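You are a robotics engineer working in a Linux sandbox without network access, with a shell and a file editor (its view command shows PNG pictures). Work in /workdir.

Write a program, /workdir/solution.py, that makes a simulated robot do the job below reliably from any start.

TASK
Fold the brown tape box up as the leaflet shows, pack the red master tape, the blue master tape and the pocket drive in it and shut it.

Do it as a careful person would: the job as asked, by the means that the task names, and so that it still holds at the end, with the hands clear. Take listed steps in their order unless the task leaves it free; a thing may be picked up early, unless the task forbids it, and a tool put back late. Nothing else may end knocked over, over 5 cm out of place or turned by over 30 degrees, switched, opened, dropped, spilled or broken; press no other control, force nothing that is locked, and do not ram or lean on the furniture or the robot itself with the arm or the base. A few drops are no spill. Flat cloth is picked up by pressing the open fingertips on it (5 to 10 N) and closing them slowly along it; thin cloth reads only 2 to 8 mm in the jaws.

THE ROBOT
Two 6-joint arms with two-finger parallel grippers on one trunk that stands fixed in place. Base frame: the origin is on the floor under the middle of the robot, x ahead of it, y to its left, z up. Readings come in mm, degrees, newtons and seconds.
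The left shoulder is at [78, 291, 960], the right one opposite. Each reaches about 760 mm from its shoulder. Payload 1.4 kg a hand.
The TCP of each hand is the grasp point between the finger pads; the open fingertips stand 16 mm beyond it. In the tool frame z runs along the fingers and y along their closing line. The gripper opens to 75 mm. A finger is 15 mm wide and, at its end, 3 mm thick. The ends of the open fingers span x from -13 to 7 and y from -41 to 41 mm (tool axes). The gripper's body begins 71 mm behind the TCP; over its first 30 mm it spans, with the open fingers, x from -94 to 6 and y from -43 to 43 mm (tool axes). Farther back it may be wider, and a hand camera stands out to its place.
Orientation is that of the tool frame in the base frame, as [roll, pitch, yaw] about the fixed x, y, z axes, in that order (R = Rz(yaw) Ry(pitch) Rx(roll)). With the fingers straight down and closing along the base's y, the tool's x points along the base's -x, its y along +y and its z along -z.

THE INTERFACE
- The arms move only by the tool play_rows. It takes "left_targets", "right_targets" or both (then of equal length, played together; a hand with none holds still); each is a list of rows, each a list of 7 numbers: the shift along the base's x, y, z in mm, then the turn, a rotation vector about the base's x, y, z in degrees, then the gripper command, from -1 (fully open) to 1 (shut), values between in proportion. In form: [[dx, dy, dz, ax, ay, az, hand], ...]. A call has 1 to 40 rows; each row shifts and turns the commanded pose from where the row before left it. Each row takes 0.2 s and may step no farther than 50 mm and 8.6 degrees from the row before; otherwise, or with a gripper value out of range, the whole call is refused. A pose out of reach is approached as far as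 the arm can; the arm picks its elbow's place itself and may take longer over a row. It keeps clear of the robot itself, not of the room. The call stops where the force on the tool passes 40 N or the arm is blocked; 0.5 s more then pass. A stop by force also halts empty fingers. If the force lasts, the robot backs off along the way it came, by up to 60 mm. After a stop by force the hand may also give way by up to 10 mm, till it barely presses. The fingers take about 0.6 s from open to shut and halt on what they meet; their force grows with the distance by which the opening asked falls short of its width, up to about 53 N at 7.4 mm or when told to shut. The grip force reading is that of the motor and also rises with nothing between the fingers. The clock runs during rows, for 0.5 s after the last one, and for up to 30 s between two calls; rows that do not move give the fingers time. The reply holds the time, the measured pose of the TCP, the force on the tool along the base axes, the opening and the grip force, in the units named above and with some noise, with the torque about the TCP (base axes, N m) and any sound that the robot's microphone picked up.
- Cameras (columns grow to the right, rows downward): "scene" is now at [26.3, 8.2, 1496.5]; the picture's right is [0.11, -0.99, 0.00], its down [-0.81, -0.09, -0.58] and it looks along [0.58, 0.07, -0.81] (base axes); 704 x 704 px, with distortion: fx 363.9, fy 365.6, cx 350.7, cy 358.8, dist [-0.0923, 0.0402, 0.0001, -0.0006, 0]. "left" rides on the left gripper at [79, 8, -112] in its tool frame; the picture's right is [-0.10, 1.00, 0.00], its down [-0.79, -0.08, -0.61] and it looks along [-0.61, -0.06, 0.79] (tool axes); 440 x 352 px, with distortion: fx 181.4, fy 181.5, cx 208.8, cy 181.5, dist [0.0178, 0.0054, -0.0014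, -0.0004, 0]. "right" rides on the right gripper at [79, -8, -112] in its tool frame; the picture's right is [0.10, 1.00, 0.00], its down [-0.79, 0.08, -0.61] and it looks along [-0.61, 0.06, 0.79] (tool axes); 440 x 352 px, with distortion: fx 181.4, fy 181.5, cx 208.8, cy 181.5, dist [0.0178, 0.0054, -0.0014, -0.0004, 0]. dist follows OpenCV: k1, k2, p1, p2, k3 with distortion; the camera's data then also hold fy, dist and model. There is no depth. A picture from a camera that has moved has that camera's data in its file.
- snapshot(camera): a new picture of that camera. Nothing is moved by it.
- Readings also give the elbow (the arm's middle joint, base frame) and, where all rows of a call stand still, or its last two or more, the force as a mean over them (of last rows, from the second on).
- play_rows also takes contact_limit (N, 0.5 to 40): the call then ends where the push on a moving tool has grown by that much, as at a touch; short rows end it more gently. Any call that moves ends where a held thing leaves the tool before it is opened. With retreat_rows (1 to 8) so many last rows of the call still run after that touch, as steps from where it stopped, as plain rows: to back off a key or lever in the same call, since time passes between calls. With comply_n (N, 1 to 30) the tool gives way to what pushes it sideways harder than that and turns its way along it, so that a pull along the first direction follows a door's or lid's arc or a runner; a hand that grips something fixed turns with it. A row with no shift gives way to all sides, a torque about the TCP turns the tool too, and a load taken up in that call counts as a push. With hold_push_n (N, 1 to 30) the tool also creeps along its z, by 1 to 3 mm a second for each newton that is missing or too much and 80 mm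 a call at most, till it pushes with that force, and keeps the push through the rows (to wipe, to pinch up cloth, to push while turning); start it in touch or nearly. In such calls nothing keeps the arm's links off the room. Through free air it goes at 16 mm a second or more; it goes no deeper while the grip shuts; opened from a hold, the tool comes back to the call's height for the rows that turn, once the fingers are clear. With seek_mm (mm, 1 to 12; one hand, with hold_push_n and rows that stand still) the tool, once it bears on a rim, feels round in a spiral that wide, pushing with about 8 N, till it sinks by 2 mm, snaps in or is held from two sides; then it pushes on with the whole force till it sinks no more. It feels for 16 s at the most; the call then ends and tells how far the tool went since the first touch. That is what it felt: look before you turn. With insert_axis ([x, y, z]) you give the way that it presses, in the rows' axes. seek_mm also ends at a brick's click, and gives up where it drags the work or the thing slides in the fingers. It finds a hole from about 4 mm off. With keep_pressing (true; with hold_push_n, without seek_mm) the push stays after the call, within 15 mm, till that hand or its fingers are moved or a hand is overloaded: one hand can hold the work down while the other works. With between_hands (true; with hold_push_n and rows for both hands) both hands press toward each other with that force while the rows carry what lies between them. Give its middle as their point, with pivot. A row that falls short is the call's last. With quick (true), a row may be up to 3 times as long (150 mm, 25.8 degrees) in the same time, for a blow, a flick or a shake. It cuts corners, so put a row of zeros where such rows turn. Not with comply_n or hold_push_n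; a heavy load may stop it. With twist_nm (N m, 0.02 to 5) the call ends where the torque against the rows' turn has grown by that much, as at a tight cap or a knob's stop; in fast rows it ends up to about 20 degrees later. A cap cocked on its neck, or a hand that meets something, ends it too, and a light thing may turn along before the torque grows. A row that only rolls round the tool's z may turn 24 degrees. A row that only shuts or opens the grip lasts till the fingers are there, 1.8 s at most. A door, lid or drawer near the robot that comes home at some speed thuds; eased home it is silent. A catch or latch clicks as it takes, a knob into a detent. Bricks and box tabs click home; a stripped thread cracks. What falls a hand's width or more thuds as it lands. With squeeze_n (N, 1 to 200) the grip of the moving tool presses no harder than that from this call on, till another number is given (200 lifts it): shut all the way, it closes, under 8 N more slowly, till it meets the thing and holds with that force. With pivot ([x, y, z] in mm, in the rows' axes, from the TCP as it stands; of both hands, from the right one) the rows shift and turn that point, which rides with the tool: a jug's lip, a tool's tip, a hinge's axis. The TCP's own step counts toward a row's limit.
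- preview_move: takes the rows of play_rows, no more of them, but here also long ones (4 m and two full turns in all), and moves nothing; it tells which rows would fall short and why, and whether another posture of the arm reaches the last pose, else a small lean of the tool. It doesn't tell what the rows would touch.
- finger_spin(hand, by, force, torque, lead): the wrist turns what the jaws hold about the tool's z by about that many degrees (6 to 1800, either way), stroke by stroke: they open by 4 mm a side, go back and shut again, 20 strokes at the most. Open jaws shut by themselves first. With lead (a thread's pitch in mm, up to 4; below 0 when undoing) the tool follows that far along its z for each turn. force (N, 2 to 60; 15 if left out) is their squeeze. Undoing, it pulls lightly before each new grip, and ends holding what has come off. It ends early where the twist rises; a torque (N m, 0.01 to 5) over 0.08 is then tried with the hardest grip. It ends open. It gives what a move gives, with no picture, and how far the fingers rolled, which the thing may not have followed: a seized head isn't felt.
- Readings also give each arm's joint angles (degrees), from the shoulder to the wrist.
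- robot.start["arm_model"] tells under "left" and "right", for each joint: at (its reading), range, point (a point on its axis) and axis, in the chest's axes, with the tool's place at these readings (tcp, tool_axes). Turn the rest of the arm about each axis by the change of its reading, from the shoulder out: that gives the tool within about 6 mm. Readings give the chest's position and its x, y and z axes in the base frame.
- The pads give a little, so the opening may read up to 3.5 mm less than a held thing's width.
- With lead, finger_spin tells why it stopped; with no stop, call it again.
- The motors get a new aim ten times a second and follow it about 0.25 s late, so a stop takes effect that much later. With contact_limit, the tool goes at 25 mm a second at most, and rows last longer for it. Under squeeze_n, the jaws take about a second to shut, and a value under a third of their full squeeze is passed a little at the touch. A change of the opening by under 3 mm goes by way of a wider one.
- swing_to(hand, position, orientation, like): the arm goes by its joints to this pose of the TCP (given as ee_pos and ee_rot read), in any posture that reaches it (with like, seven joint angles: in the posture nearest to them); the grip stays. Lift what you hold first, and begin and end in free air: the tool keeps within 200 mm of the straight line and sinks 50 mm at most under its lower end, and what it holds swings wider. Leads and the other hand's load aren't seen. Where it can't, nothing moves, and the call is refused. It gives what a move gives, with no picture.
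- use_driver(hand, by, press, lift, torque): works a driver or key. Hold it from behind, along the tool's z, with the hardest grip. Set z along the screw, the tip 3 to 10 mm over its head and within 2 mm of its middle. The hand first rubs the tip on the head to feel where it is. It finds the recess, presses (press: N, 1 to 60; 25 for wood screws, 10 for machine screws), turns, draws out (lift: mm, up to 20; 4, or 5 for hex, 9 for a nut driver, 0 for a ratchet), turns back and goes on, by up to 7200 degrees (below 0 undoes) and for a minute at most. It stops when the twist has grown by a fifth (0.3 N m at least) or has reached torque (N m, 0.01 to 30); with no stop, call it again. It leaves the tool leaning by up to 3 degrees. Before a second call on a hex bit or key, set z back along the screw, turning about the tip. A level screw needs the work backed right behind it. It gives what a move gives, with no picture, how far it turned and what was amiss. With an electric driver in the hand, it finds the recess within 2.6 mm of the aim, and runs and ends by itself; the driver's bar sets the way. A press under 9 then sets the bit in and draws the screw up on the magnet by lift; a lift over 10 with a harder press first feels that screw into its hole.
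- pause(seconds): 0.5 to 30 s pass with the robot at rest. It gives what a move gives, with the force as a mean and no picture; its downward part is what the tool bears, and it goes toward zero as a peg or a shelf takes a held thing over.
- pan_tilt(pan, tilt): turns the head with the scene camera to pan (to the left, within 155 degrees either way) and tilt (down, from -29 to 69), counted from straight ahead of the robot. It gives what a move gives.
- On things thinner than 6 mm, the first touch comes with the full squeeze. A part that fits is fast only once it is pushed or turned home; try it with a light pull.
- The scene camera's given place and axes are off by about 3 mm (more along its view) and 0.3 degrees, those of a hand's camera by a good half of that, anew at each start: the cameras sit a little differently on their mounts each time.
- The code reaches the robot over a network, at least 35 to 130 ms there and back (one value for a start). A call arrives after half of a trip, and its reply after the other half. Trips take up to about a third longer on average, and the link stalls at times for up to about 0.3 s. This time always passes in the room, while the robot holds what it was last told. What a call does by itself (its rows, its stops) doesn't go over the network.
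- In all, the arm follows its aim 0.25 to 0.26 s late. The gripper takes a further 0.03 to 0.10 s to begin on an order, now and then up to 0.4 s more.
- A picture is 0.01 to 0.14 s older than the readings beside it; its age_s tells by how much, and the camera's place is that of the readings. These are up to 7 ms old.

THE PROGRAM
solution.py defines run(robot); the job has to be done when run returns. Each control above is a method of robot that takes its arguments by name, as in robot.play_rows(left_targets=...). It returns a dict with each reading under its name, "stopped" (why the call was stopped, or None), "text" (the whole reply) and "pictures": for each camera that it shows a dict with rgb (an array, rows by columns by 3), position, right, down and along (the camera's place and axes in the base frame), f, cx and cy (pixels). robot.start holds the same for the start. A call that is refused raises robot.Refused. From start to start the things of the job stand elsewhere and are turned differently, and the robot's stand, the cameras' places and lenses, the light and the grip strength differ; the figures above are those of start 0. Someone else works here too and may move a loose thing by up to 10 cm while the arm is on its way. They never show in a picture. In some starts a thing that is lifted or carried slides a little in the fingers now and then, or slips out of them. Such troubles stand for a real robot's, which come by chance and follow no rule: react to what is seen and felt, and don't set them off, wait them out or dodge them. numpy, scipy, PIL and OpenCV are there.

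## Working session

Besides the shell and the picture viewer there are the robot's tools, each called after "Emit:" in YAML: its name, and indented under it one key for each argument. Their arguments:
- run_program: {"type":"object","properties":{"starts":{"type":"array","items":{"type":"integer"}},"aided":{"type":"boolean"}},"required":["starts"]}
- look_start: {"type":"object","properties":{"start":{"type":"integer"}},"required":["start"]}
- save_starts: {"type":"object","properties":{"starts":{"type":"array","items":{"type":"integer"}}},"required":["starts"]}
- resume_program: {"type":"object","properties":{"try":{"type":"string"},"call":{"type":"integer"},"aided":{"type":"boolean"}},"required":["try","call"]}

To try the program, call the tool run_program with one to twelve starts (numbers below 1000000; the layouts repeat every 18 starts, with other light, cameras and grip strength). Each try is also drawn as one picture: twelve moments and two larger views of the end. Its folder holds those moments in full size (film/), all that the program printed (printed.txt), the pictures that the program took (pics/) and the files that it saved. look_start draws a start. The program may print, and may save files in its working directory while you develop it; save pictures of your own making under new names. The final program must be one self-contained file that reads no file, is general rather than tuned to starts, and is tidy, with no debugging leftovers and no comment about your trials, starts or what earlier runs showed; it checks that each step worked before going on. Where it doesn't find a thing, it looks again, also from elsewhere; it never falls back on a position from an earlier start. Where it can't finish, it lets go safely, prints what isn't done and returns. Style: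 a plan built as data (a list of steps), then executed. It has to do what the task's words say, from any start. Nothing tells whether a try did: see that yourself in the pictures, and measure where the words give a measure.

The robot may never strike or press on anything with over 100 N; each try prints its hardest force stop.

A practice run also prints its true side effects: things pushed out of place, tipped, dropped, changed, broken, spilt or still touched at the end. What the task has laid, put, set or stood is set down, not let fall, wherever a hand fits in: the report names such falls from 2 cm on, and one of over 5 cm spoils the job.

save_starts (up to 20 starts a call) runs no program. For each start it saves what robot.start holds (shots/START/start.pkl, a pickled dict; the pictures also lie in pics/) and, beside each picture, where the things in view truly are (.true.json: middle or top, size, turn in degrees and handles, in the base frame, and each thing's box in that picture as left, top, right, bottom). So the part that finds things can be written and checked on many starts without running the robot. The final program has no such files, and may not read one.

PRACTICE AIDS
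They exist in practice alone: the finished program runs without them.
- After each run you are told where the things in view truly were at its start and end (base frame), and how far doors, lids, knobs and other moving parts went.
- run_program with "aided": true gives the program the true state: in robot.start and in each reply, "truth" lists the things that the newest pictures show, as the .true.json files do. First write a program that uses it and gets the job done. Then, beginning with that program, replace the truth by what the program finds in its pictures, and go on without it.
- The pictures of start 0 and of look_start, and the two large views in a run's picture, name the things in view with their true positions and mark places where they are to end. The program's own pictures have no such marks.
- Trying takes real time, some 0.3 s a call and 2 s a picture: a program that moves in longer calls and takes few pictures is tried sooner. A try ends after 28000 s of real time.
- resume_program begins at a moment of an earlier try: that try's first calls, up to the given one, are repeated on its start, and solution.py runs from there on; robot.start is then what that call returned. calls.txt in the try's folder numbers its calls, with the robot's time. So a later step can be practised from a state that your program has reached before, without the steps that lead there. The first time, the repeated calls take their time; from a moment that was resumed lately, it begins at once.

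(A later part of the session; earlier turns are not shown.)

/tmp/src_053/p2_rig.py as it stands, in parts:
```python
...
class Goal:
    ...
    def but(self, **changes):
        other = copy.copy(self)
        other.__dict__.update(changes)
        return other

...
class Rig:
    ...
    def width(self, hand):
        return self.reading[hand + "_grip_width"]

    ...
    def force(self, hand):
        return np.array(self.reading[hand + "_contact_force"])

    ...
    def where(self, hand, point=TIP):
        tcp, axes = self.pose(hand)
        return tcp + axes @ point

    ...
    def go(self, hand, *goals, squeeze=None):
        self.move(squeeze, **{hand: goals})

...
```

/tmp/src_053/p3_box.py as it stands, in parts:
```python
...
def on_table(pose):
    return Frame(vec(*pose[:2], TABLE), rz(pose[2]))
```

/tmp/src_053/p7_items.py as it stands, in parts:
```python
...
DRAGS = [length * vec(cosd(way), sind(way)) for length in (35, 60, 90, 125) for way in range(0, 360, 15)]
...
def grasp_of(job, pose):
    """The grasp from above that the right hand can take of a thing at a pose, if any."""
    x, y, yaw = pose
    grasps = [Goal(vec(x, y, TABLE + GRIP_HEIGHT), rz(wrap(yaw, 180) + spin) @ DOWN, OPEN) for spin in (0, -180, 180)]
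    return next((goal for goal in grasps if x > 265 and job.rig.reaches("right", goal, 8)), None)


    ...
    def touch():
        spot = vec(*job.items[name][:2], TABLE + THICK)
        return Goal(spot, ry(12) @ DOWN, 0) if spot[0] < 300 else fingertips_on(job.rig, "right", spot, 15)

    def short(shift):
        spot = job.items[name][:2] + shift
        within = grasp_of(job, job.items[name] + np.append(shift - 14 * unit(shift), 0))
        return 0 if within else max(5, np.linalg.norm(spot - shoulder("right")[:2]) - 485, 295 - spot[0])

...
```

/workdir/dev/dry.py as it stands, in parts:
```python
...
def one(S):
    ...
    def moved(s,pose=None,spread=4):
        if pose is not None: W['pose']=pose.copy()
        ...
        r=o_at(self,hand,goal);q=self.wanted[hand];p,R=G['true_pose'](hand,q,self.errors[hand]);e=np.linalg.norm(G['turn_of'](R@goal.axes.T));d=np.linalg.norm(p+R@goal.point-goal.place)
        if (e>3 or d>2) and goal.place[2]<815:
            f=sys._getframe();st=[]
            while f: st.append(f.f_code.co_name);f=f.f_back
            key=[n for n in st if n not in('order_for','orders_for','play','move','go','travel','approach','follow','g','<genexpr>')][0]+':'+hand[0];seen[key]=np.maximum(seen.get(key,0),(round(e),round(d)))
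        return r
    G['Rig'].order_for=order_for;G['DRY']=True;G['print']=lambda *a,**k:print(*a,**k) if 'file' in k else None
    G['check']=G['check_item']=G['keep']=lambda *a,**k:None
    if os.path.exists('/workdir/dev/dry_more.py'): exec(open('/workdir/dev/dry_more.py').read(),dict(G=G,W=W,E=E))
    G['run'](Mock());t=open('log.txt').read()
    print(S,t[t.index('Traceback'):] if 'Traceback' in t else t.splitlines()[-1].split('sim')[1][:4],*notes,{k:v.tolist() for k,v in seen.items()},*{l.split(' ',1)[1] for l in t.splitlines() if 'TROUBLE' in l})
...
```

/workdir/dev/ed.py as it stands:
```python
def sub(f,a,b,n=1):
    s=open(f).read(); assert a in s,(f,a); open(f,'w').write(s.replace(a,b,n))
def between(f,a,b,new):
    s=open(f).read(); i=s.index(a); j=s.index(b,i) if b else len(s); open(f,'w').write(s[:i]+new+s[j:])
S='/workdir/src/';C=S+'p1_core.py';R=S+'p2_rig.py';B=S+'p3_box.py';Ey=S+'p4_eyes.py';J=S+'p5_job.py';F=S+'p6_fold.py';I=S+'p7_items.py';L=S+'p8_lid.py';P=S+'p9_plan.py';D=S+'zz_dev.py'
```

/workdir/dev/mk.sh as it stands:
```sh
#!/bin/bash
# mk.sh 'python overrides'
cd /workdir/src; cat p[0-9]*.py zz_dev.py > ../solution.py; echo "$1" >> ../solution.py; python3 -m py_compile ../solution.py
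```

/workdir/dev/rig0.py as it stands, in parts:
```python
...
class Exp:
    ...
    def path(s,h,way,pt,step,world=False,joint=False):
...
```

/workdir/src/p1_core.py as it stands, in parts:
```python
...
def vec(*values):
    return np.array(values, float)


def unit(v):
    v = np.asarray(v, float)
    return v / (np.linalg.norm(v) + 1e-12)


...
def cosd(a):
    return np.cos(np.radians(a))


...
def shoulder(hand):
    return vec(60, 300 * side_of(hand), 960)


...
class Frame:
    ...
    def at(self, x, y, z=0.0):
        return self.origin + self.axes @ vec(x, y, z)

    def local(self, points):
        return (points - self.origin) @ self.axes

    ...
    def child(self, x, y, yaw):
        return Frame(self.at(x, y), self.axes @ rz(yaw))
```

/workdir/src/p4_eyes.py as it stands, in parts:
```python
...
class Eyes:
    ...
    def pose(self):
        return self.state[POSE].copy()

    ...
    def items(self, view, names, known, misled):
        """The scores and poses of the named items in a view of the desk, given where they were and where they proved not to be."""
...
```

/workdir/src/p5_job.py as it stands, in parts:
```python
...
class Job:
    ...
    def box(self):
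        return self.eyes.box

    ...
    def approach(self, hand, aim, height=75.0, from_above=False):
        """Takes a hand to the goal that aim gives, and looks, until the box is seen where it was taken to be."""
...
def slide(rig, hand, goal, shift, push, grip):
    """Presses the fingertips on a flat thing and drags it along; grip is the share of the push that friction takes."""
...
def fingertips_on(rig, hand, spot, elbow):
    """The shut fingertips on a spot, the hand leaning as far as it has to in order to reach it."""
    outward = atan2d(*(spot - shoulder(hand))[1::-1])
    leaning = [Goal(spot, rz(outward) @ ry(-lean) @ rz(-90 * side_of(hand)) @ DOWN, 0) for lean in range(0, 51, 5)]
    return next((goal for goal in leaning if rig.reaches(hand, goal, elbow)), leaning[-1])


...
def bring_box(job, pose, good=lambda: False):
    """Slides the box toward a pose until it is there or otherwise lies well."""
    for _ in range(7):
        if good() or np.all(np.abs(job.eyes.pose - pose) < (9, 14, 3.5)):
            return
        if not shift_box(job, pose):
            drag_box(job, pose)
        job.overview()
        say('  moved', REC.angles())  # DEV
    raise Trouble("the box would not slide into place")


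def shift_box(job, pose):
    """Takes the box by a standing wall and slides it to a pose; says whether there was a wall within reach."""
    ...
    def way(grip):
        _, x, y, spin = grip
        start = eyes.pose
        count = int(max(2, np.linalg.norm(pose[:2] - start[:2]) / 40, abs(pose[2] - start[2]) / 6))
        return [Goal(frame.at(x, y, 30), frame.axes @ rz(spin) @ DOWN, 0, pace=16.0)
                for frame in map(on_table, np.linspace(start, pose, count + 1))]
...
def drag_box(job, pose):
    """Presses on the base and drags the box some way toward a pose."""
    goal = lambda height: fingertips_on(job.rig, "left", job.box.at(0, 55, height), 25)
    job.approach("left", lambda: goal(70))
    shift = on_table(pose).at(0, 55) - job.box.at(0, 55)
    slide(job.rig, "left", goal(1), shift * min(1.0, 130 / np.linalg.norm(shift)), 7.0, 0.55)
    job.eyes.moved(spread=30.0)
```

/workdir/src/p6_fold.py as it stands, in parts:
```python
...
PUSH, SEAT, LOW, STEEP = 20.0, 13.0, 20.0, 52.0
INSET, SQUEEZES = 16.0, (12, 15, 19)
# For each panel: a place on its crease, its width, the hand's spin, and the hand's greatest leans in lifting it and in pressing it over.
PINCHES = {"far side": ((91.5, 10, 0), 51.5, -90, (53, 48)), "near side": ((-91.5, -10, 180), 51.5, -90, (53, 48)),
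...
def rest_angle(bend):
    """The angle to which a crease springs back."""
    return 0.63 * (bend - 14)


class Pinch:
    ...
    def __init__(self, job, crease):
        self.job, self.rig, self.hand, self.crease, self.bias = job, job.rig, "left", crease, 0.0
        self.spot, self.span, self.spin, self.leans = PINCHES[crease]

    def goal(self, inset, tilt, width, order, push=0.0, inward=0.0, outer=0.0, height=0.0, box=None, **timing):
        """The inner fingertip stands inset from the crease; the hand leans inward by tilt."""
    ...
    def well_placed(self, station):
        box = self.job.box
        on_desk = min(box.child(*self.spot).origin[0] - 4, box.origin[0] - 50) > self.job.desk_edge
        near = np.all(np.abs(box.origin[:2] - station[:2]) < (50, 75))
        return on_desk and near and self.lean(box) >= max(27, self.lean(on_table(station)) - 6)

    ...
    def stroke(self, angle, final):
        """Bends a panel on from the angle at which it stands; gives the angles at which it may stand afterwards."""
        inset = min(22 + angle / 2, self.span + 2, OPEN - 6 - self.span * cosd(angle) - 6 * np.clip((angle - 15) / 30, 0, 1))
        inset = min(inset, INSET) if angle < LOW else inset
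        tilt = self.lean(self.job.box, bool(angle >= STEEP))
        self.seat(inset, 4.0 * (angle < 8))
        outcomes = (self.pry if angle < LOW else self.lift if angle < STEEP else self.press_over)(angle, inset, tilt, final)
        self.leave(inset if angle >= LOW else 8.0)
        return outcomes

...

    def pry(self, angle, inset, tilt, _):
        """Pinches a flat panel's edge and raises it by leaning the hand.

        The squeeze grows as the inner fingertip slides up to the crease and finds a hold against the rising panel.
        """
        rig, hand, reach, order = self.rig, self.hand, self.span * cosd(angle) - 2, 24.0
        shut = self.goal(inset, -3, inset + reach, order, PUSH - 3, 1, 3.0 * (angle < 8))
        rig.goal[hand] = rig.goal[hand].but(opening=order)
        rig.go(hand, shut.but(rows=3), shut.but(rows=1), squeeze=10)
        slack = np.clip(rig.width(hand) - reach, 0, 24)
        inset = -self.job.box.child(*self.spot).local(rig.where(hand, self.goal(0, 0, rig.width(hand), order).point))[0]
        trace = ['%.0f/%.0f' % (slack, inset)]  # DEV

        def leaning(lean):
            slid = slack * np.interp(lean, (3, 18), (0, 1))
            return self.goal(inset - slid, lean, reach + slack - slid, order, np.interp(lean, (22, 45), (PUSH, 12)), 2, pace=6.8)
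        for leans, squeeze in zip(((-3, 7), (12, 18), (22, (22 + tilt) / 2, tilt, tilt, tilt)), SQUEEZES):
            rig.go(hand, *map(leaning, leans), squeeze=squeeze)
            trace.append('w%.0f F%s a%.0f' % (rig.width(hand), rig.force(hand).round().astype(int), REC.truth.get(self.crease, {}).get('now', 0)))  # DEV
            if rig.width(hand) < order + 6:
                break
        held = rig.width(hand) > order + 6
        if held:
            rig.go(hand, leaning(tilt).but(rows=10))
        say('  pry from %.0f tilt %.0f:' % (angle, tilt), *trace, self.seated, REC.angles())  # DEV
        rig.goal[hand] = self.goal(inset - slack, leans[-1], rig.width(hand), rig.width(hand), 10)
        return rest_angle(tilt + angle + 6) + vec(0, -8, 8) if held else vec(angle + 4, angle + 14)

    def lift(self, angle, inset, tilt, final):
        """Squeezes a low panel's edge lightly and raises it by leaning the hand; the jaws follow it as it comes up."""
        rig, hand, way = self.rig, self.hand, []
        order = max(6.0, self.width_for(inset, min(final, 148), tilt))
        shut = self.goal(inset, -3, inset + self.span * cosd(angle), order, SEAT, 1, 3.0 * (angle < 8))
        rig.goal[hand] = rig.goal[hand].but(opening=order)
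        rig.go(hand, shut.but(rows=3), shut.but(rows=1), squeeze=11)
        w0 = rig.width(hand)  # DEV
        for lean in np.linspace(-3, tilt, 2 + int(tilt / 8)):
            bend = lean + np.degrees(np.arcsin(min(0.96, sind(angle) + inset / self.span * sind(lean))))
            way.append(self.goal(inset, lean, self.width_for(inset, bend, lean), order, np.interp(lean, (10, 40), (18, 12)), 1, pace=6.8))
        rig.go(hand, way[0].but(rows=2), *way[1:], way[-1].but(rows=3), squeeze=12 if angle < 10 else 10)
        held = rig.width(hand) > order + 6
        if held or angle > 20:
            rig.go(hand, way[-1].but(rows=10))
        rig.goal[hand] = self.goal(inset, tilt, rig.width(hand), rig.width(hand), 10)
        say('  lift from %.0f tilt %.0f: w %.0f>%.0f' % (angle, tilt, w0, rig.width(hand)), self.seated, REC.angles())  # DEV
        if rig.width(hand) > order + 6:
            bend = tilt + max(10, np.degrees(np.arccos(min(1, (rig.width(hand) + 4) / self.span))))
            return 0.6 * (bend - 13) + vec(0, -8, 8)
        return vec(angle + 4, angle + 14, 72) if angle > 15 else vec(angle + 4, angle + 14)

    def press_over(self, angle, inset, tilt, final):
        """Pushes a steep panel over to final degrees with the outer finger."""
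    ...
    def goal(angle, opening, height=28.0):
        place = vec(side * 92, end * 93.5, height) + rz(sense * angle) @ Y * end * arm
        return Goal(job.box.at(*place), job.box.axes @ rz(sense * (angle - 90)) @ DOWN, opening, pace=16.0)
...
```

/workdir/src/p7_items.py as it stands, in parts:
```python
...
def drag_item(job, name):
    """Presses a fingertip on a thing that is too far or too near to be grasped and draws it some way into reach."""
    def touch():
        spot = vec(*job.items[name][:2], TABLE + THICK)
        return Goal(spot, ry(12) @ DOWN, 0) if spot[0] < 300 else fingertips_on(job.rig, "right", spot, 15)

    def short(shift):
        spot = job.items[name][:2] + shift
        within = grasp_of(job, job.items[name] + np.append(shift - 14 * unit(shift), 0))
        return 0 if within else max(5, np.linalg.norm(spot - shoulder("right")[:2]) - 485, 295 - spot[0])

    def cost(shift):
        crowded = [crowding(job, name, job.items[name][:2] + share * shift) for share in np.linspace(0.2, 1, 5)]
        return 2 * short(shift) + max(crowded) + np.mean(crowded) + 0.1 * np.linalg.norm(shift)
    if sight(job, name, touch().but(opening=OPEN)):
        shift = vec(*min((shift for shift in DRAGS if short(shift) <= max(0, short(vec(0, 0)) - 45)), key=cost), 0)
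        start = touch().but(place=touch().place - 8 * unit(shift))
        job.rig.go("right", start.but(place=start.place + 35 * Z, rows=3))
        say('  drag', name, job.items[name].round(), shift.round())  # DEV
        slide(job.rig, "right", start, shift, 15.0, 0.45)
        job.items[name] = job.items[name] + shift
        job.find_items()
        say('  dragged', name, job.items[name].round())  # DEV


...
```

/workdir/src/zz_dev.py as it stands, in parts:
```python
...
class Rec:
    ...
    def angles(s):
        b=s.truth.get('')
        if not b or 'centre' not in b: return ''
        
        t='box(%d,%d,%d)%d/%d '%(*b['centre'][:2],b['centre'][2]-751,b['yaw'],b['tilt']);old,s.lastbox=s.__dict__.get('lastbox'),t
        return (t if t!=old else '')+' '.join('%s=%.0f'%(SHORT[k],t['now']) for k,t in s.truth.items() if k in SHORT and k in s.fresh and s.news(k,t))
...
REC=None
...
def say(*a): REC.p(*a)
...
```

```bash
cd /workdir; for s in 18 68 20 22; do echo == $s; grep -h "pry\|=====\|TROUBLE\|Traceback" runs/055_start$s/log.txt | cut -c1-190; done
```

```text
== 18
#0 ===== find the box and the things t=0 box(473,196,0)-17/0 
#16 ===== put the things aside t=24 
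#61 TROUBLE a move was stopped: stopped in row 24 (right hand): the force on the tool passed its limit at 40 N (the readings are from after the stop); the command 
#61 ===== fold up the far side t=152 
#81   pry from 0 tilt 53: 14/11 w63 F[ 2 -2 20] a11 w52 F[-1  0 20] a3 w24 F[-2  1 14] a3 (0, 0, 0) box(399,151,0)-19/0 fS=3
#93   pry from 4 tilt 53: 15/12 w64 F[ 4 -2 21] a14 w63 F[ 1 -1 20] a27 w23 F[-2  0 11] a8 (-1, 0, 0) box(400,151,0)-19/0 fS=8
#106   pry from 6 tilt 53: 12/11 w61 F[ 2 -2 21] a19 w48 F[ 2 -1 16] a23 w47 F[-4  2 17] a58 (-2, 0, 0) box(397,152,0)-19/0 fS=59
#112 TROUBLE enough fS=28
#112 ===== fold up the far wing t=246 
#131   pry from 0 tilt 53: 16/14 w42 F[ 0  0 19] a0 w24 F[-3 -2 17] a0 (0, 0, 0) box(383,65,1)-19/0 
#157   pry from 0 tilt 53: 14/14 w55 F[ 3 -2 18] a12 w36 F[ 0  0 18] a0 w23 F[-1  0 10] a0 (-2, 0, 0) box(381,32,1)-20/0 
#182   pry from 0 tilt 53: 16/14 w47 F[ 0  0 18] a0 w24 F[-3 -1 18] a0 (0, 0, 0) box(370,23,1)-20/0 
#193   pry from 1 tilt 53: 17/15 w58 F[ 4 -2 19] a12 w26 F[-1  0 18] a0 (-1, 0, 0) box(372,24,1)-20/0 
#213 TROUBLE enough 
== 68
#0 ===== find the box and the things t=0 box(331,69,0)7/0 
#16 ===== put the things aside t=25 
#29 ===== fold up the far side t=49 
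#49   pry from 0 tilt 53: 18/14 w66 F[ 5 -2 20] a12 w62 F[ 2 -1 18] a24 w23 F[-6 -2 16] a6 (-2, 0, 0) box(394,127,0)8/0 fS=6
#62   pry from 2 tilt 53: 17/14 w65 F[ 5 -1 20] a18 w64 F[ 3 -2 21] a30 w47 F[-6  0 20] a58 (-1, 0, 0) box(393,127,0)7/0 fS=58
#68 TROUBLE enough fS=27
#68 ===== fold up the far wing t=123 
#87   pry from 0 tilt 53: 17/14 w56 F[ 4 -1 19] a0 w30 F[-1 -1 20] a0 (-1, 0, 0) box(392,42,1)6/0 
#99   pry from 0 tilt 53: 16/13 w56 F[ 5 -1 21] a12 w55 F[ 2 -1 20] a26 w23 F[-6 -3 20] a10 (-3, 0, 0) box(397,45,1)6/0 fW=10
#112   pry from 10 tilt 53: 15/11 w55 F[ 4  0 20] a21 w54 F[ 2  0 17] a34 w39 F[-7 -3 22] a59 (-2, 0, 0) box(399,44,1)6/0 fW=59
#118 TROUBLE enough box(402,45,0)6/0 fW=29
#118 ===== fold up the near wing t=207 
#141   pry from 0 tilt 43: 21/16 w59 F[-4 -1 22] a12 w58 F[-3 -1 23] a25 w23 F[ 5 -1 15] a12 (-3, 5, 1) box(453,7,1)7/0 nW=12
#154   pry from 8 tilt 43: 18/16 w58 F[-1  0 20] a25 w55 F[-2 -1 20] a39 w39 F[-2  0 14] a56 (-2, 5, 0) box(455,6,1)6/0 nW=56
#160 TROUBLE enough nW=26
#160 ===== fold up the flap t=277 
#172   pry from 0 tilt 53: 21/14 w54 F[ 0  3 20] a11 w54 F[-1  3 22] a22 w39 F[ 0  0 14] a55 (2, 0, 0) fl=55
#178 TROUBLE enough fl=25
== 20
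#0 ===== find the box and the things t=0 box(396,18,0)31/0 
#16 ===== put the things aside t=25 
#52 ===== fold up the far side t=108 
#72   pry from 0 tilt 53: 18/16 w67 F[ 3  1 23] a11 w50 F[-1  1 24] a4 w24 F[-5 -2 15] a4 (-2, 0, 0) box(398,120,0)22/0 fS=4
#84   pry from 5 tilt 53: 17/14 w66 F[ 3  2 22] a16 w63 F[ 1  0 24] a28 w24 F[-4 -1 16] a18 (0, 0, 0) box(400,121,0)20/0 fS=18
#97   pry from 18 tilt 53: 19/15 w64 F[ 3 -1 23] a30 w62 F[ 2 -1 25] a42 w44 F[-5  0 19] a76 (-3, 0, 0) box(400,120,0)20/0 fS=76
#103 TROUBLE enough box(402,122,0)19/0 fS=41
#103 ===== fold up the far wing t=203 
#123   pry from 0 tilt 53: 14/12 w55 F[ 2  1 23] a12 w39 F[-2 -2 27] a1 w23 F[-6 -3 18] a1 (-3, 0, 0) box(412,63,1)18/0 
#134   pry from 1 tilt 53: 13/10 w53 F[ 2  0 23] a12 w27 F[-2 -2 26] a3 (-1, 0, 0) box(415,64,1)18/0 fW=3
#146   pry from 3 tilt 53: 15/12 w56 F[ 1  1 22] a14 w55 F[ 0 -1 27] a27 w23 F[-2 -2 14] a19 (-3, 0, 0) box(416,64,1)18/0 fW=19
#159   pry from 17 tilt 53: 15/13 w53 F[ 2  0 24] a31 w51 F[ 0 -1 27] a44 w37 F[-4 -2 18] a77 (-2, 0, 0) box(417,65,1)18/0 fW=77
#165 TROUBLE enough fW=40
== 22
#0 ===== find the box and the things t=0 box(394,42,1)13/0 
#16 ===== put the things aside t=26 
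#16 ===== fold up the far side t=26 
#36   pry from 0 tilt 53: 16/13 w64 F[ 4 -2 21] a11 w64 F[ 3 -1 22] a23 w25 F[-4 -2 15] a12 (-1, 0, 0) box(398,116,0)12/0 fS=12
#49   pry from 12 tilt 53: 14/13 w62 F[ 3  0 19] a23 w58 F[ 1 -1 20] a35 w46 F[-5 -1 19] a67 (0, 0, 0) box(396,115,0)11/0 fS=67
#55 TROUBLE enough box(397,115,0)11/0 fS=34
#55 ===== fold up the far wing t=104 
#74   pry from 0 tilt 53: 13/12 w54 F[ 4  0 20] a12 w30 F[ 0 -1 22] a5 (-2, 0, 0) box(394,35,1)10/0 fW=5
#86   pry from 3 tilt 53: 13/12 w54 F[ 3  0 20] a16 w53 F[ 2  0 23] a29 w22 F[-4 -2 16] a16 (0, 0, 0) box(392,36,1)9/0 fW=16
#99   pry from 15 tilt 53: 15/12 w52 F[ 3  0 21] a27 w50 F[ 2 -1 23] a40 w38 F[-7 -3 23] a73 (-1, 0, 0) box(391,35,1)9/0 fW=73
#105 TROUBLE enough box(392,35,1)9/0 fW=38
#105 ===== fold up the near wing t=193 
#130   pry from 0 tilt 43: 15/12 w43 F[-2  0 19] a0 w26 F[ 0  1 18] a0 (2, 0, 2) box(450,4,1)10/0 
#145   pry from 0 tilt 43: 18/16 w59 F[-4 -1 20] a13 w58 F[-2  0 22] a26 w24 F[ 1  0 14] a8 (-1, 4, 1) box(448,4,1)11/0 nW=8
#158   pry from 6 tilt 43: 17/14 w57 F[-4  0 21] a20 w55 F[-3  0 21] a34 w39 F[-1  0 12] a50 (0, 4, 0) box(450,3,1)10/0 nW=50
#164 TROUBLE enough nW=23
#164 ===== fold up the flap t=292 
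#175   pry from 0 tilt 53: 23/12 w54 F[ 0  3 22] a10 w54 F[-2  2 25] a22 w24 F[ 1 -2 13] a18 (3, 0, 0) box(450,5,1)10/0 fl=18
#188   pry from 14 tilt 53: 19/12 w53 F[ 0  2 21] a29 w51 F[ 1  1 22] a42 w37 F[-1 -1 14] a75 (3, 0, 0) fl=75
#194 TROUBLE enough box(450,4,1)10/0 fl=39
```

```bash
cd /workdir; awk '/===== put/,/===== fold up the far side/' runs/055_start18/log.txt | cut -c1-190; python3 dev/calls.py 55 18:28-61 | cut -c1-180 | grep -v "F \[ *-\?[0-3]  *-\?[0-3]  *-\?[0-3]\]"
```

```text
#16 ===== put the things aside t=24 
#19 item r pocket drive 0.72 [515. -94.  20.] [-3.7  2.8 -2. ]
#20   drag pocket drive [515. -94.  20.] [-34.   9.   0.]
#21 slid r want [489 -87  16] is [475 -86  16] F [ 5 -1 15] w0  
#26   dragged pocket drive [474. -92.  22.]
#29 item r pocket drive 0.72 [472. -86.  20.] [-4.   2.7 -1. ]
#32 grasp r want [  85 -269    6] is [  86 -267    9] F [2 2 1] w49  
#35 put r want [ 140 -486    6] is [ 140 -487    8] F [-1 -1  3] w49  
#39 item s pocket drive 0.47 [ 462. -318.    3.] [ 1.6 -4.8  1. ]
#42 item r blue tape 0.51 [726. -80. 122.] [-9.5  2.4  2. ]
#43   drag blue tape [726. -80. 122.] [-121.  -32.    0.]
#44 slid r want [ 613 -110   16] is [ 603 -112    0] F [5 1 4] w0  
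#49   dragged blue tape [810. -53. 117.]
#52 item r blue tape 0.22 [800. -62.  25.] [-11.6  -9.9  86. ]
#55 item s pocket drive 0.48 [ 462. -317.    2.] [ 1.6 -3.8  0. ]
#57   drag blue tape [810. -53. 118.] [-121.  -32.    0.]
#58   (: the force on the tool passed)
#61 TROUBLE a move was stopped: stopped in row 24 (right hand): the force on the tool passed its limit at 40 N (the readings are from after the stop); the command 
#61 ===== fold up the far side t=152 
18 #31 r 4/4  tip [  86 -267   10] q [26 66 50 63 90  8] ord-q [0 1 0 0 0 0] lag [-1  0 -5] F [4 2 1] w75
18 #33 r 3/3  tip [  87 -267   30] q [26 66 46 68 90  8] ord-q [ 0 -1  1  0  0  0] lag [1 2 7] F [ 5  2 -1] w49
18 #40 r 22/22  tip [ 330 -187   72] q [ 22  70  48  11  93 -86] ord-q [ 0  1 -1  0 -1  0] lag [ 2  1 -1] F [-4 -1  1] w73
18 #43 r 3/3  tip [ 332 -180   52] q [ 22  79  31  23  93 -86] ord-q [0 0 0 0 0 0] lag [-1  1 -4] F [-5 -2  1] w0
18 #44 r 26/26  tip [ 218 -255    0] q [ 24  53  97 -13  94 -84] ord-q [ 0  2  3  9 -1  2] lag [-53 -19 -55] F [5 1 4] w0
18 #45 r 2/2  tip [ 211 -258    0] q [ 24  52 100 -16  94 -83] ord-q [ 0  2  2  9 -1  1] lag [-54 -18 -56] F [4 2 5] w0
18 #56 r 33/33  tip [ 396 -143   85] q [ 19  94  25 -20  81 -91] ord-q [ 1  1 -1  0  1  0] lag [ -3   5 -10] F [-5 -1  2] w75
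18 #57 r 3/3  tip [ 390 -143   59] q [ 18  97  25 -25  76 -91] ord-q [ 0  1 -1  0  0  0] lag [ 0 -2 -5] F [-4 -2  2] w0
```

```bash
cd /workdir; for f in runs/05[1-5]_start*/log.txt; do grep -h -B1 -A4 "  drag " $f | grep "item r\|drag\|slid r" | sed "s|^|${f:5:11} |" ; done | awk '{$2="";print}' | cut -c1-120 | grep -v "item r" | paste - - - | sed 's/05._start[0-9]*\/\? *//2g' | cut -c1-200
```

```text
053_start18  drag pocket drive [515. -96. 19.] [-34. 9. 0.]	slid r want [489 -89 16] is [474 -88 16] F [ 5 -1 16] w0	dragged pocket drive [475. -92. 22.]
053_start18  drag blue tape [725. -80. 120.] [-121. -32. 0.]	slid r want [ 612 -110 16] is [ 616 -110 22] F [-1 0 0] w0	dragged blue tape [ 628. -113. 122.]
053_start18  drag blue tape [ 631. -106. 116.] [-87. -23. 0.]	slid r want [ 552 -127 16] is [ 543 -130 14] F [ 2 2 12] w0	dragged blue tape [ 537. -136. 121.]
053_start20  drag pocket drive [ 604. -191. 33.] [-108. 62. 0.]	slid r want [ 503 -132 16] is [ 488 -131 14] F [ 4 -2 14] w0 box(356,58,1)30/0	dragged pocket drive [ 487. -126. 42.]
053_start63  drag red tape [ 230. -150. 127.] [60. 0. 0.]	slid r want [ 282 -150 16] is [ 318 -136 17] F [-4 0 18] w0	dragged red tape [ 324. -133. 127.]
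053_start63  drag pocket drive [ 548. -156. 163.] [-64. 64. 0.]	slid r want [490 -98 16] is [482 -91 17] F [ 5 -2 17] w0	dragged pocket drive [476. -89. 162.]
053_start71  drag blue tape [ 598. -215. 120.] [-17. 30. 0.]	slid r want [ 585 -192 16] is [ 578 -178 13] F [ 2 -2 14] w0	dragged blue tape [ 578. -179. 120.]
053_start71  drag pocket drive [ 734. -124. 119.] [-121. -32. 0.]	slid r want [ 621 -154 16] is [ 625 -157 20] F [0 0 1] w0 box(491,73,0)3/0	drag pocket drive [ 620. -159. 123.] [-42. -42. 0.]
053_start71  slid r want [ 583 -196 16] is [ 577 -205 13] F [ 3 2 12] w0	dragged pocket drive [ 578. -208. 130.]	drag pocket drive [ 576. -207. 125.] [25. 25. 0.]
053_start71  slid r want [ 596 -188 16] is [ 620 -167 14] F [ 0 -1 14] w0	dragged pocket drive [ 632. -174. 128.]	drag pocket drive [ 629. -166. 128.] [-52. -30. 0.]
053_start71  slid r want [ 584 -192 16] is [ 577 -199 13] F [ 4 3 12] w0	dragged pocket drive [ 578. -201. 121.]	drag pocket drive [514. -94. 21.] [-34. 9. 0.]
054_start18  slid r want [488 -87 16] is [474 -86 16] F [ 4 0 16] w0	dragged pocket drive [474. -92. 22.]	drag blue tape [726. -79. 122.] [-121. -32. 0.]
054_start18  slid r want [ 613 -109 16] is [ 617 -111 21] F [0 0 0] w0	dragged blue tape [ 641. -109. 120.]	drag blue tape [ 638. -107. 107.] [-125. 0. 0.]
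054_start18  slid r want [ 521 -107 16] is [ 514 -107 15] F [ 2 -1 11] w0	dragged blue tape [ 511. -110. 117.]	drag pocket drive [ 605. -190. 32.] [-108. 62. 0.]
054_start20  slid r want [ 503 -132 16] is [ 489 -132 14] F [ 3 -3 14] w0 box(357,58,0)31/0	dragged pocket drive [ 485. -126. 38.]	drag pocket drive [515. -94. 20.] [-34. 9. 0.]
055_start18  slid r want [489 -87 16] is [475 -86 16] F [ 5 -1 15] w0	dragged pocket drive [474. -92. 22.]	drag blue tape [726. -80. 122.] [-121. -32. 0.]
055_start18  slid r want [ 613 -110 16] is [ 603 -112 0] F [5 1 4] w0	dragged blue tape [810. -53. 117.]	drag blue tape [810. -53. 118.] [-121. -32. 0.]
055_start20  drag pocket drive [ 605. -189. 33.] [-108. 62. 0.]	slid r want [ 503 -131 16] is [ 489 -131 14] F [ 4 -1 15] w0 box(355,58,1)30/0	dragged pocket drive [ 487. -126. 44.]
```

```bash
cd /workdir; cat > /tmp/e4.py <<'E'
import sys;sys.path.insert(0,'/workdir/dev')
from ed import *
between(F,'    def pry(self','    def lift(self','''    def pry(self, angle, inset, tilt, _):
        """Pinches a flat panel's edge and raises it by leaning the hand; after each slip the fingertips bear on harder."""
        rig, hand, reach, order = self.rig, self.hand, self.span * cosd(angle) - 2, 24.0
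        push, inward = PUSH + min(6, 1.5 * self.slips), min(6.5, 3.5 + self.slips)
        shut = self.goal(inset, -3, inset + reach, order, push - 3, inward - 2, 3.0 * (angle < 8))
        rig.goal[hand] = rig.goal[hand].but(opening=order)
        rig.go(hand, shut.but(rows=3), shut.but(rows=1), squeeze=10)
        slack = np.clip(rig.width(hand) - reach, 0, 26)
        inset = -self.job.box.child(*self.spot).local(rig.where(hand, self.goal(0, 0, rig.width(hand), order).point))[0]
        trace = ['%.0f/%.0f' % (slack, inset)]  # DEV

        def leaning(lean):
            late = np.interp(lean, (24, 45), (0, 1))
            return self.goal(inset - 0.6 * late * slack, lean, reach + (1 - late) * slack, order,
                             push + late * (12 - push), inward * (1 - 0.7 * late), pace=6.8)
        for leans, squeeze in (((-3, 7, 16), 12), ((24, (24 + tilt) / 2, tilt, tilt, tilt), 14)):
            rig.go(hand, *map(leaning, leans), squeeze=squeeze)
            trace.append('w%.0f F%s a%.0f' % (rig.width(hand), rig.force(hand).round().astype(int), REC.truth.get(self.crease, {}).get('now', 0)))  # DEV
            held = rig.width(hand) > order + 6
            if not held:
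                break
        if held:
            rig.go(hand, leaning(tilt).but(rows=10))
        self.slips += not held
        say('  pry from %.0f tilt %.0f:' % (angle, tilt), *trace, self.seated, REC.angles())  # DEV
        rig.goal[hand] = self.goal(inset - 0.6 * slack, leans[-1], rig.width(hand), rig.width(hand), 10)
        return rest_angle(tilt + angle + 6) + vec(0, -8, 8) if held else vec(angle + 4, angle + 14)

''')
sub(F,'\nINSET, SQUEEZES = 16.0, (12, 15, 19)','')
sub(F,'inset = min(inset, INSET) if angle < LOW else inset','inset = min(inset, 20.0) if angle < LOW else inset')
sub(F,'self.job, self.rig, self.hand, self.crease, self.bias = job, job.rig, "left", crease, 0.0','self.job, self.rig, self.hand, self.crease, self.bias, self.slips = job, job.rig, "left", crease, 0.0, 0')
sub(F,'''        shut = self.goal(inset, -3, inset + self.span * cosd(angle), order, SEAT, 1, 3.0 * (angle < 8))
        rig.goal[hand] = rig.goal[hand].but(opening=order)
        rig.go(hand, shut.but(rows=3), shut.but(rows=1), squeeze=11)
        w0''','''        shut = self.goal(inset, -3, inset + self.span * cosd(angle), order, SEAT, 1)
        rig.goal[hand] = rig.goal[hand].but(opening=order)
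        rig.go(hand, shut.but(rows=3), shut.but(rows=1), squeeze=11)
        w0''')
sub(F,'''squeeze=12 if angle < 10 else 10)
        held = rig.width(hand) > order + 6
        if held or angle > 20:
            rig.go(hand, way[-1].but(rows=10))
''','''squeeze=11)
        rig.go(hand, way[-1].but(rows=10))
''')
sub(F,"        return vec(angle + 4, angle + 14, 72) if angle > 15 else vec(angle + 4, angle + 14)\n\n    def press_over","        return vec(angle + 4, angle + 14, 72)\n\n    def press_over")
sub(F,'''Squeezes a low panel's edge lightly and raises it''','''Squeezes a slanting panel's edge lightly and raises it''')
sub(I,'''        within = grasp_of(job, job.items[name] + np.append(shift - 14 * unit(shift), 0))
        return 0 if within else''','''        within = all(grasp_of(job, job.items[name] + np.append(shift + more * unit(shift), turned)) for more, turned in ((-14, -6), (-14, 6), (22, 0)))
        return 0 if within else''')
sub(I,'''        shift = vec(*min((shift for shift in DRAGS if short(shift) <= max(0, short(vec(0, 0)) - 45)), key=cost), 0)
        start = touch().but(place=touch().place - 8 * unit(shift))
''','''        longest = 65 if np.linalg.norm(job.items[name][:2] - shoulder("right")[:2]) > 640 else 130
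        shifts = [shift for shift in DRAGS if np.linalg.norm(shift) < longest]
        shift = vec(*min([shift for shift in shifts if short(shift) <= max(0, short(vec(0, 0)) - 45)] or shifts, key=cost), 0)
        start = touch().but(place=touch().place - 11 * unit(shift))
''')
E
python3 /tmp/e4.py; grep -n "TRACE" src/*.py; cat dev/dry_more.py; dev/mk.sh 'OVERRIDE=2;GO_ON=False;ATTEMPTS=3'; python3 dev/dry.py 0 2 9 12 17 | cut -c1-400
```

```text
src/zz_dev.py:40:TRACE=0;AIMS=False;DRY=False;GO_ON=False;OVERRIDE=False;STOP=99
0  106 drag put drag drag drag put dragbox fS:53 nS:45 fW:53 nW:43 fl:53 put put put {'lock_front:r': [3, 0], 'raise_lid:l': [5, 0]}
2  992 put drag put dragbox fS:53 nS:47 fW:53 nW:43 fl:53 put put put {'lock_front:r': [4, 0], 'raise_lid:l': [5, 0]}
9  995 drag put put dragbox fS:53 nS:45 fW:53 nW:43 fl:53 put put put {'lock_front:r': [6, 0], 'raise_lid:l': [5, 0]}
12  934 fS:53 nS:45 fW:53 nW:43 fl:53 put put put {'lock_front:r': [4, 0], 'raise_lid:l': [5, 0]}
17  436 drag drag put dragbox dragbox dragbox dragbox dragbox dragbox dragbox dragbox dragbox dragbox dragbox dragbox dragbox dragbox dragbox dragbox dragbox dragbox dragbox dragbox dragbox {} TROUBLE the box would not slide into place 
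cat: dev/dry_more.py: No such file or directory
solution.py:1150: RuntimeWarning: divide by zero encountered in scalar divide
  slide(job.rig, "left", goal(1), shift * min(1.0, 130 / np.linalg.norm(shift)), 7.0, 0.55)
```

```bash
cd /workdir; cat > /tmp/e5.py <<'E'
import sys;sys.path.insert(0,'/workdir/dev')
from ed import *
sub(F,"min(box.child(*self.spot).origin[0] - 4, box.origin[0] - 50) > self.job.desk_edge","min(box.child(*self.spot).origin[0] - 4, box.at(0, 70)[0] - 30) > self.job.desk_edge")
sub(J,'''        if not shift_box(job, pose):
            drag_box(job, pose)
''','''        if not shift_box(job, pose) and not drag_box(job, pose):
            return
''')
sub(J,'''    """Presses on the base and drags the box some way toward a pose."""
    goal = lambda height: fingertips_on(job.rig, "left", job.box.at(0, 55, height), 25)
    job.approach("left", lambda: goal(70))
    shift = on_table(pose).at(0, 55) - job.box.at(0, 55)
    slide(job.rig, "left", goal(1), shift * min(1.0, 130 / np.linalg.norm(shift)), 7.0, 0.55)
    job.eyes.moved(spread=30.0)
''','''    """Presses on the base and drags the box, which hardly turns that way, toward a pose; says whether that could help."""
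    goal = lambda height: fingertips_on(job.rig, "left", job.box.at(0, 55, height), 25)
    shift = lambda: on_table(pose).at(0, 55) - job.box.at(0, 55)
    if np.linalg.norm(shift()) < 9:
        return False
    job.approach("left", lambda: goal(70))
    slide(job.rig, "left", goal(1), unit(shift()) * min(130.0, np.linalg.norm(shift())), 7.0, 0.55)
    job.eyes.moved(spread=30.0)
    return True
''')
sub(D,'TRACE=0;','')
E
python3 /tmp/e5.py; dev/mk.sh 'OVERRIDE=2;GO_ON=False;ATTEMPTS=3'; python3 dev/dry.py 1 3 5 6 7 8 10 11 13 15 17 | cut -c1-300
```

```text
1  104 drag put drag drag put dragbox fS:53 nS:45 fW:53 nW:43 fl:53 put put put {'lock_front:r': [4, 0], 'raise_lid:l': [5, 0]}
3  981 put put dragbox fS:53 nS:45 fW:53 nW:43 fl:53 put put put {'lock_front:r': [3, 0], 'raise_lid:l': [5, 0]}
5  106 put drag put drag drag put dragbox fS:53 nS:45 fW:53 nW:43 fl:53 put put put {'lock_front:r': [3, 0], 'raise_lid:l': [5, 0]}
6  103 put drag drag drag put dragbox fS:53 nS:29 fW:53 nW:31 fl:53 put put put {'lock_front:r': [5, 0], 'set_down:r': [4, 0], 'raise_lid:l': [7, 0]}
7  978 drag put dragbox fS:53 nS:43 fW:53 nW:43 fl:53 put put put {'lock_front:r': [3, 0], 'raise_lid:l': [5, 0]}
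8  103 drag put put drag put dragbox fS:53 nS:43 fW:53 nW:43 fl:53 put put put {'lock_front:r': [4, 0], 'raise_lid:l': [5, 0]}
10  975 drag put dragbox fS:53 nS:43 fW:53 nW:43 fl:53 put put put {'lock_front:r': [3, 0], 'raise_lid:l': [5, 0]}
11  999 put drag put dragbox fS:53 nS:45 fW:53 nW:43 fl:53 put put put {'lock_front:r': [4, 0], 'raise_lid:l': [5, 0]}
13  973 drag dragbox dragbox fS:53 nS:45 fW:53 nW:43 fl:53 put put put {'lock_front:r': [3, 0], 'raise_lid:l': [5, 0]}
15  101 put drag drag put dragbox fS:53 nS:45 fW:53 nW:43 fl:53 put put put {'lock_front:r': [3, 0], 'raise_lid:l': [5, 0]}
17  100 drag drag put dragbox fS:53 nS:29 fW:53 nW:31 fl:53 put put put {'lock_front:r': [5, 0], 'set_down:r': [4, 0], 'raise_lid:l': [7, 0]}
```

```bash
cd /workdir; dev/mk.sh 'OVERRIDE=0;GO_ON=False;ATTEMPTS=3'; rm -rf /tmp/src_056; cp -r src /tmp/src_056
```

```text
(no output)
```

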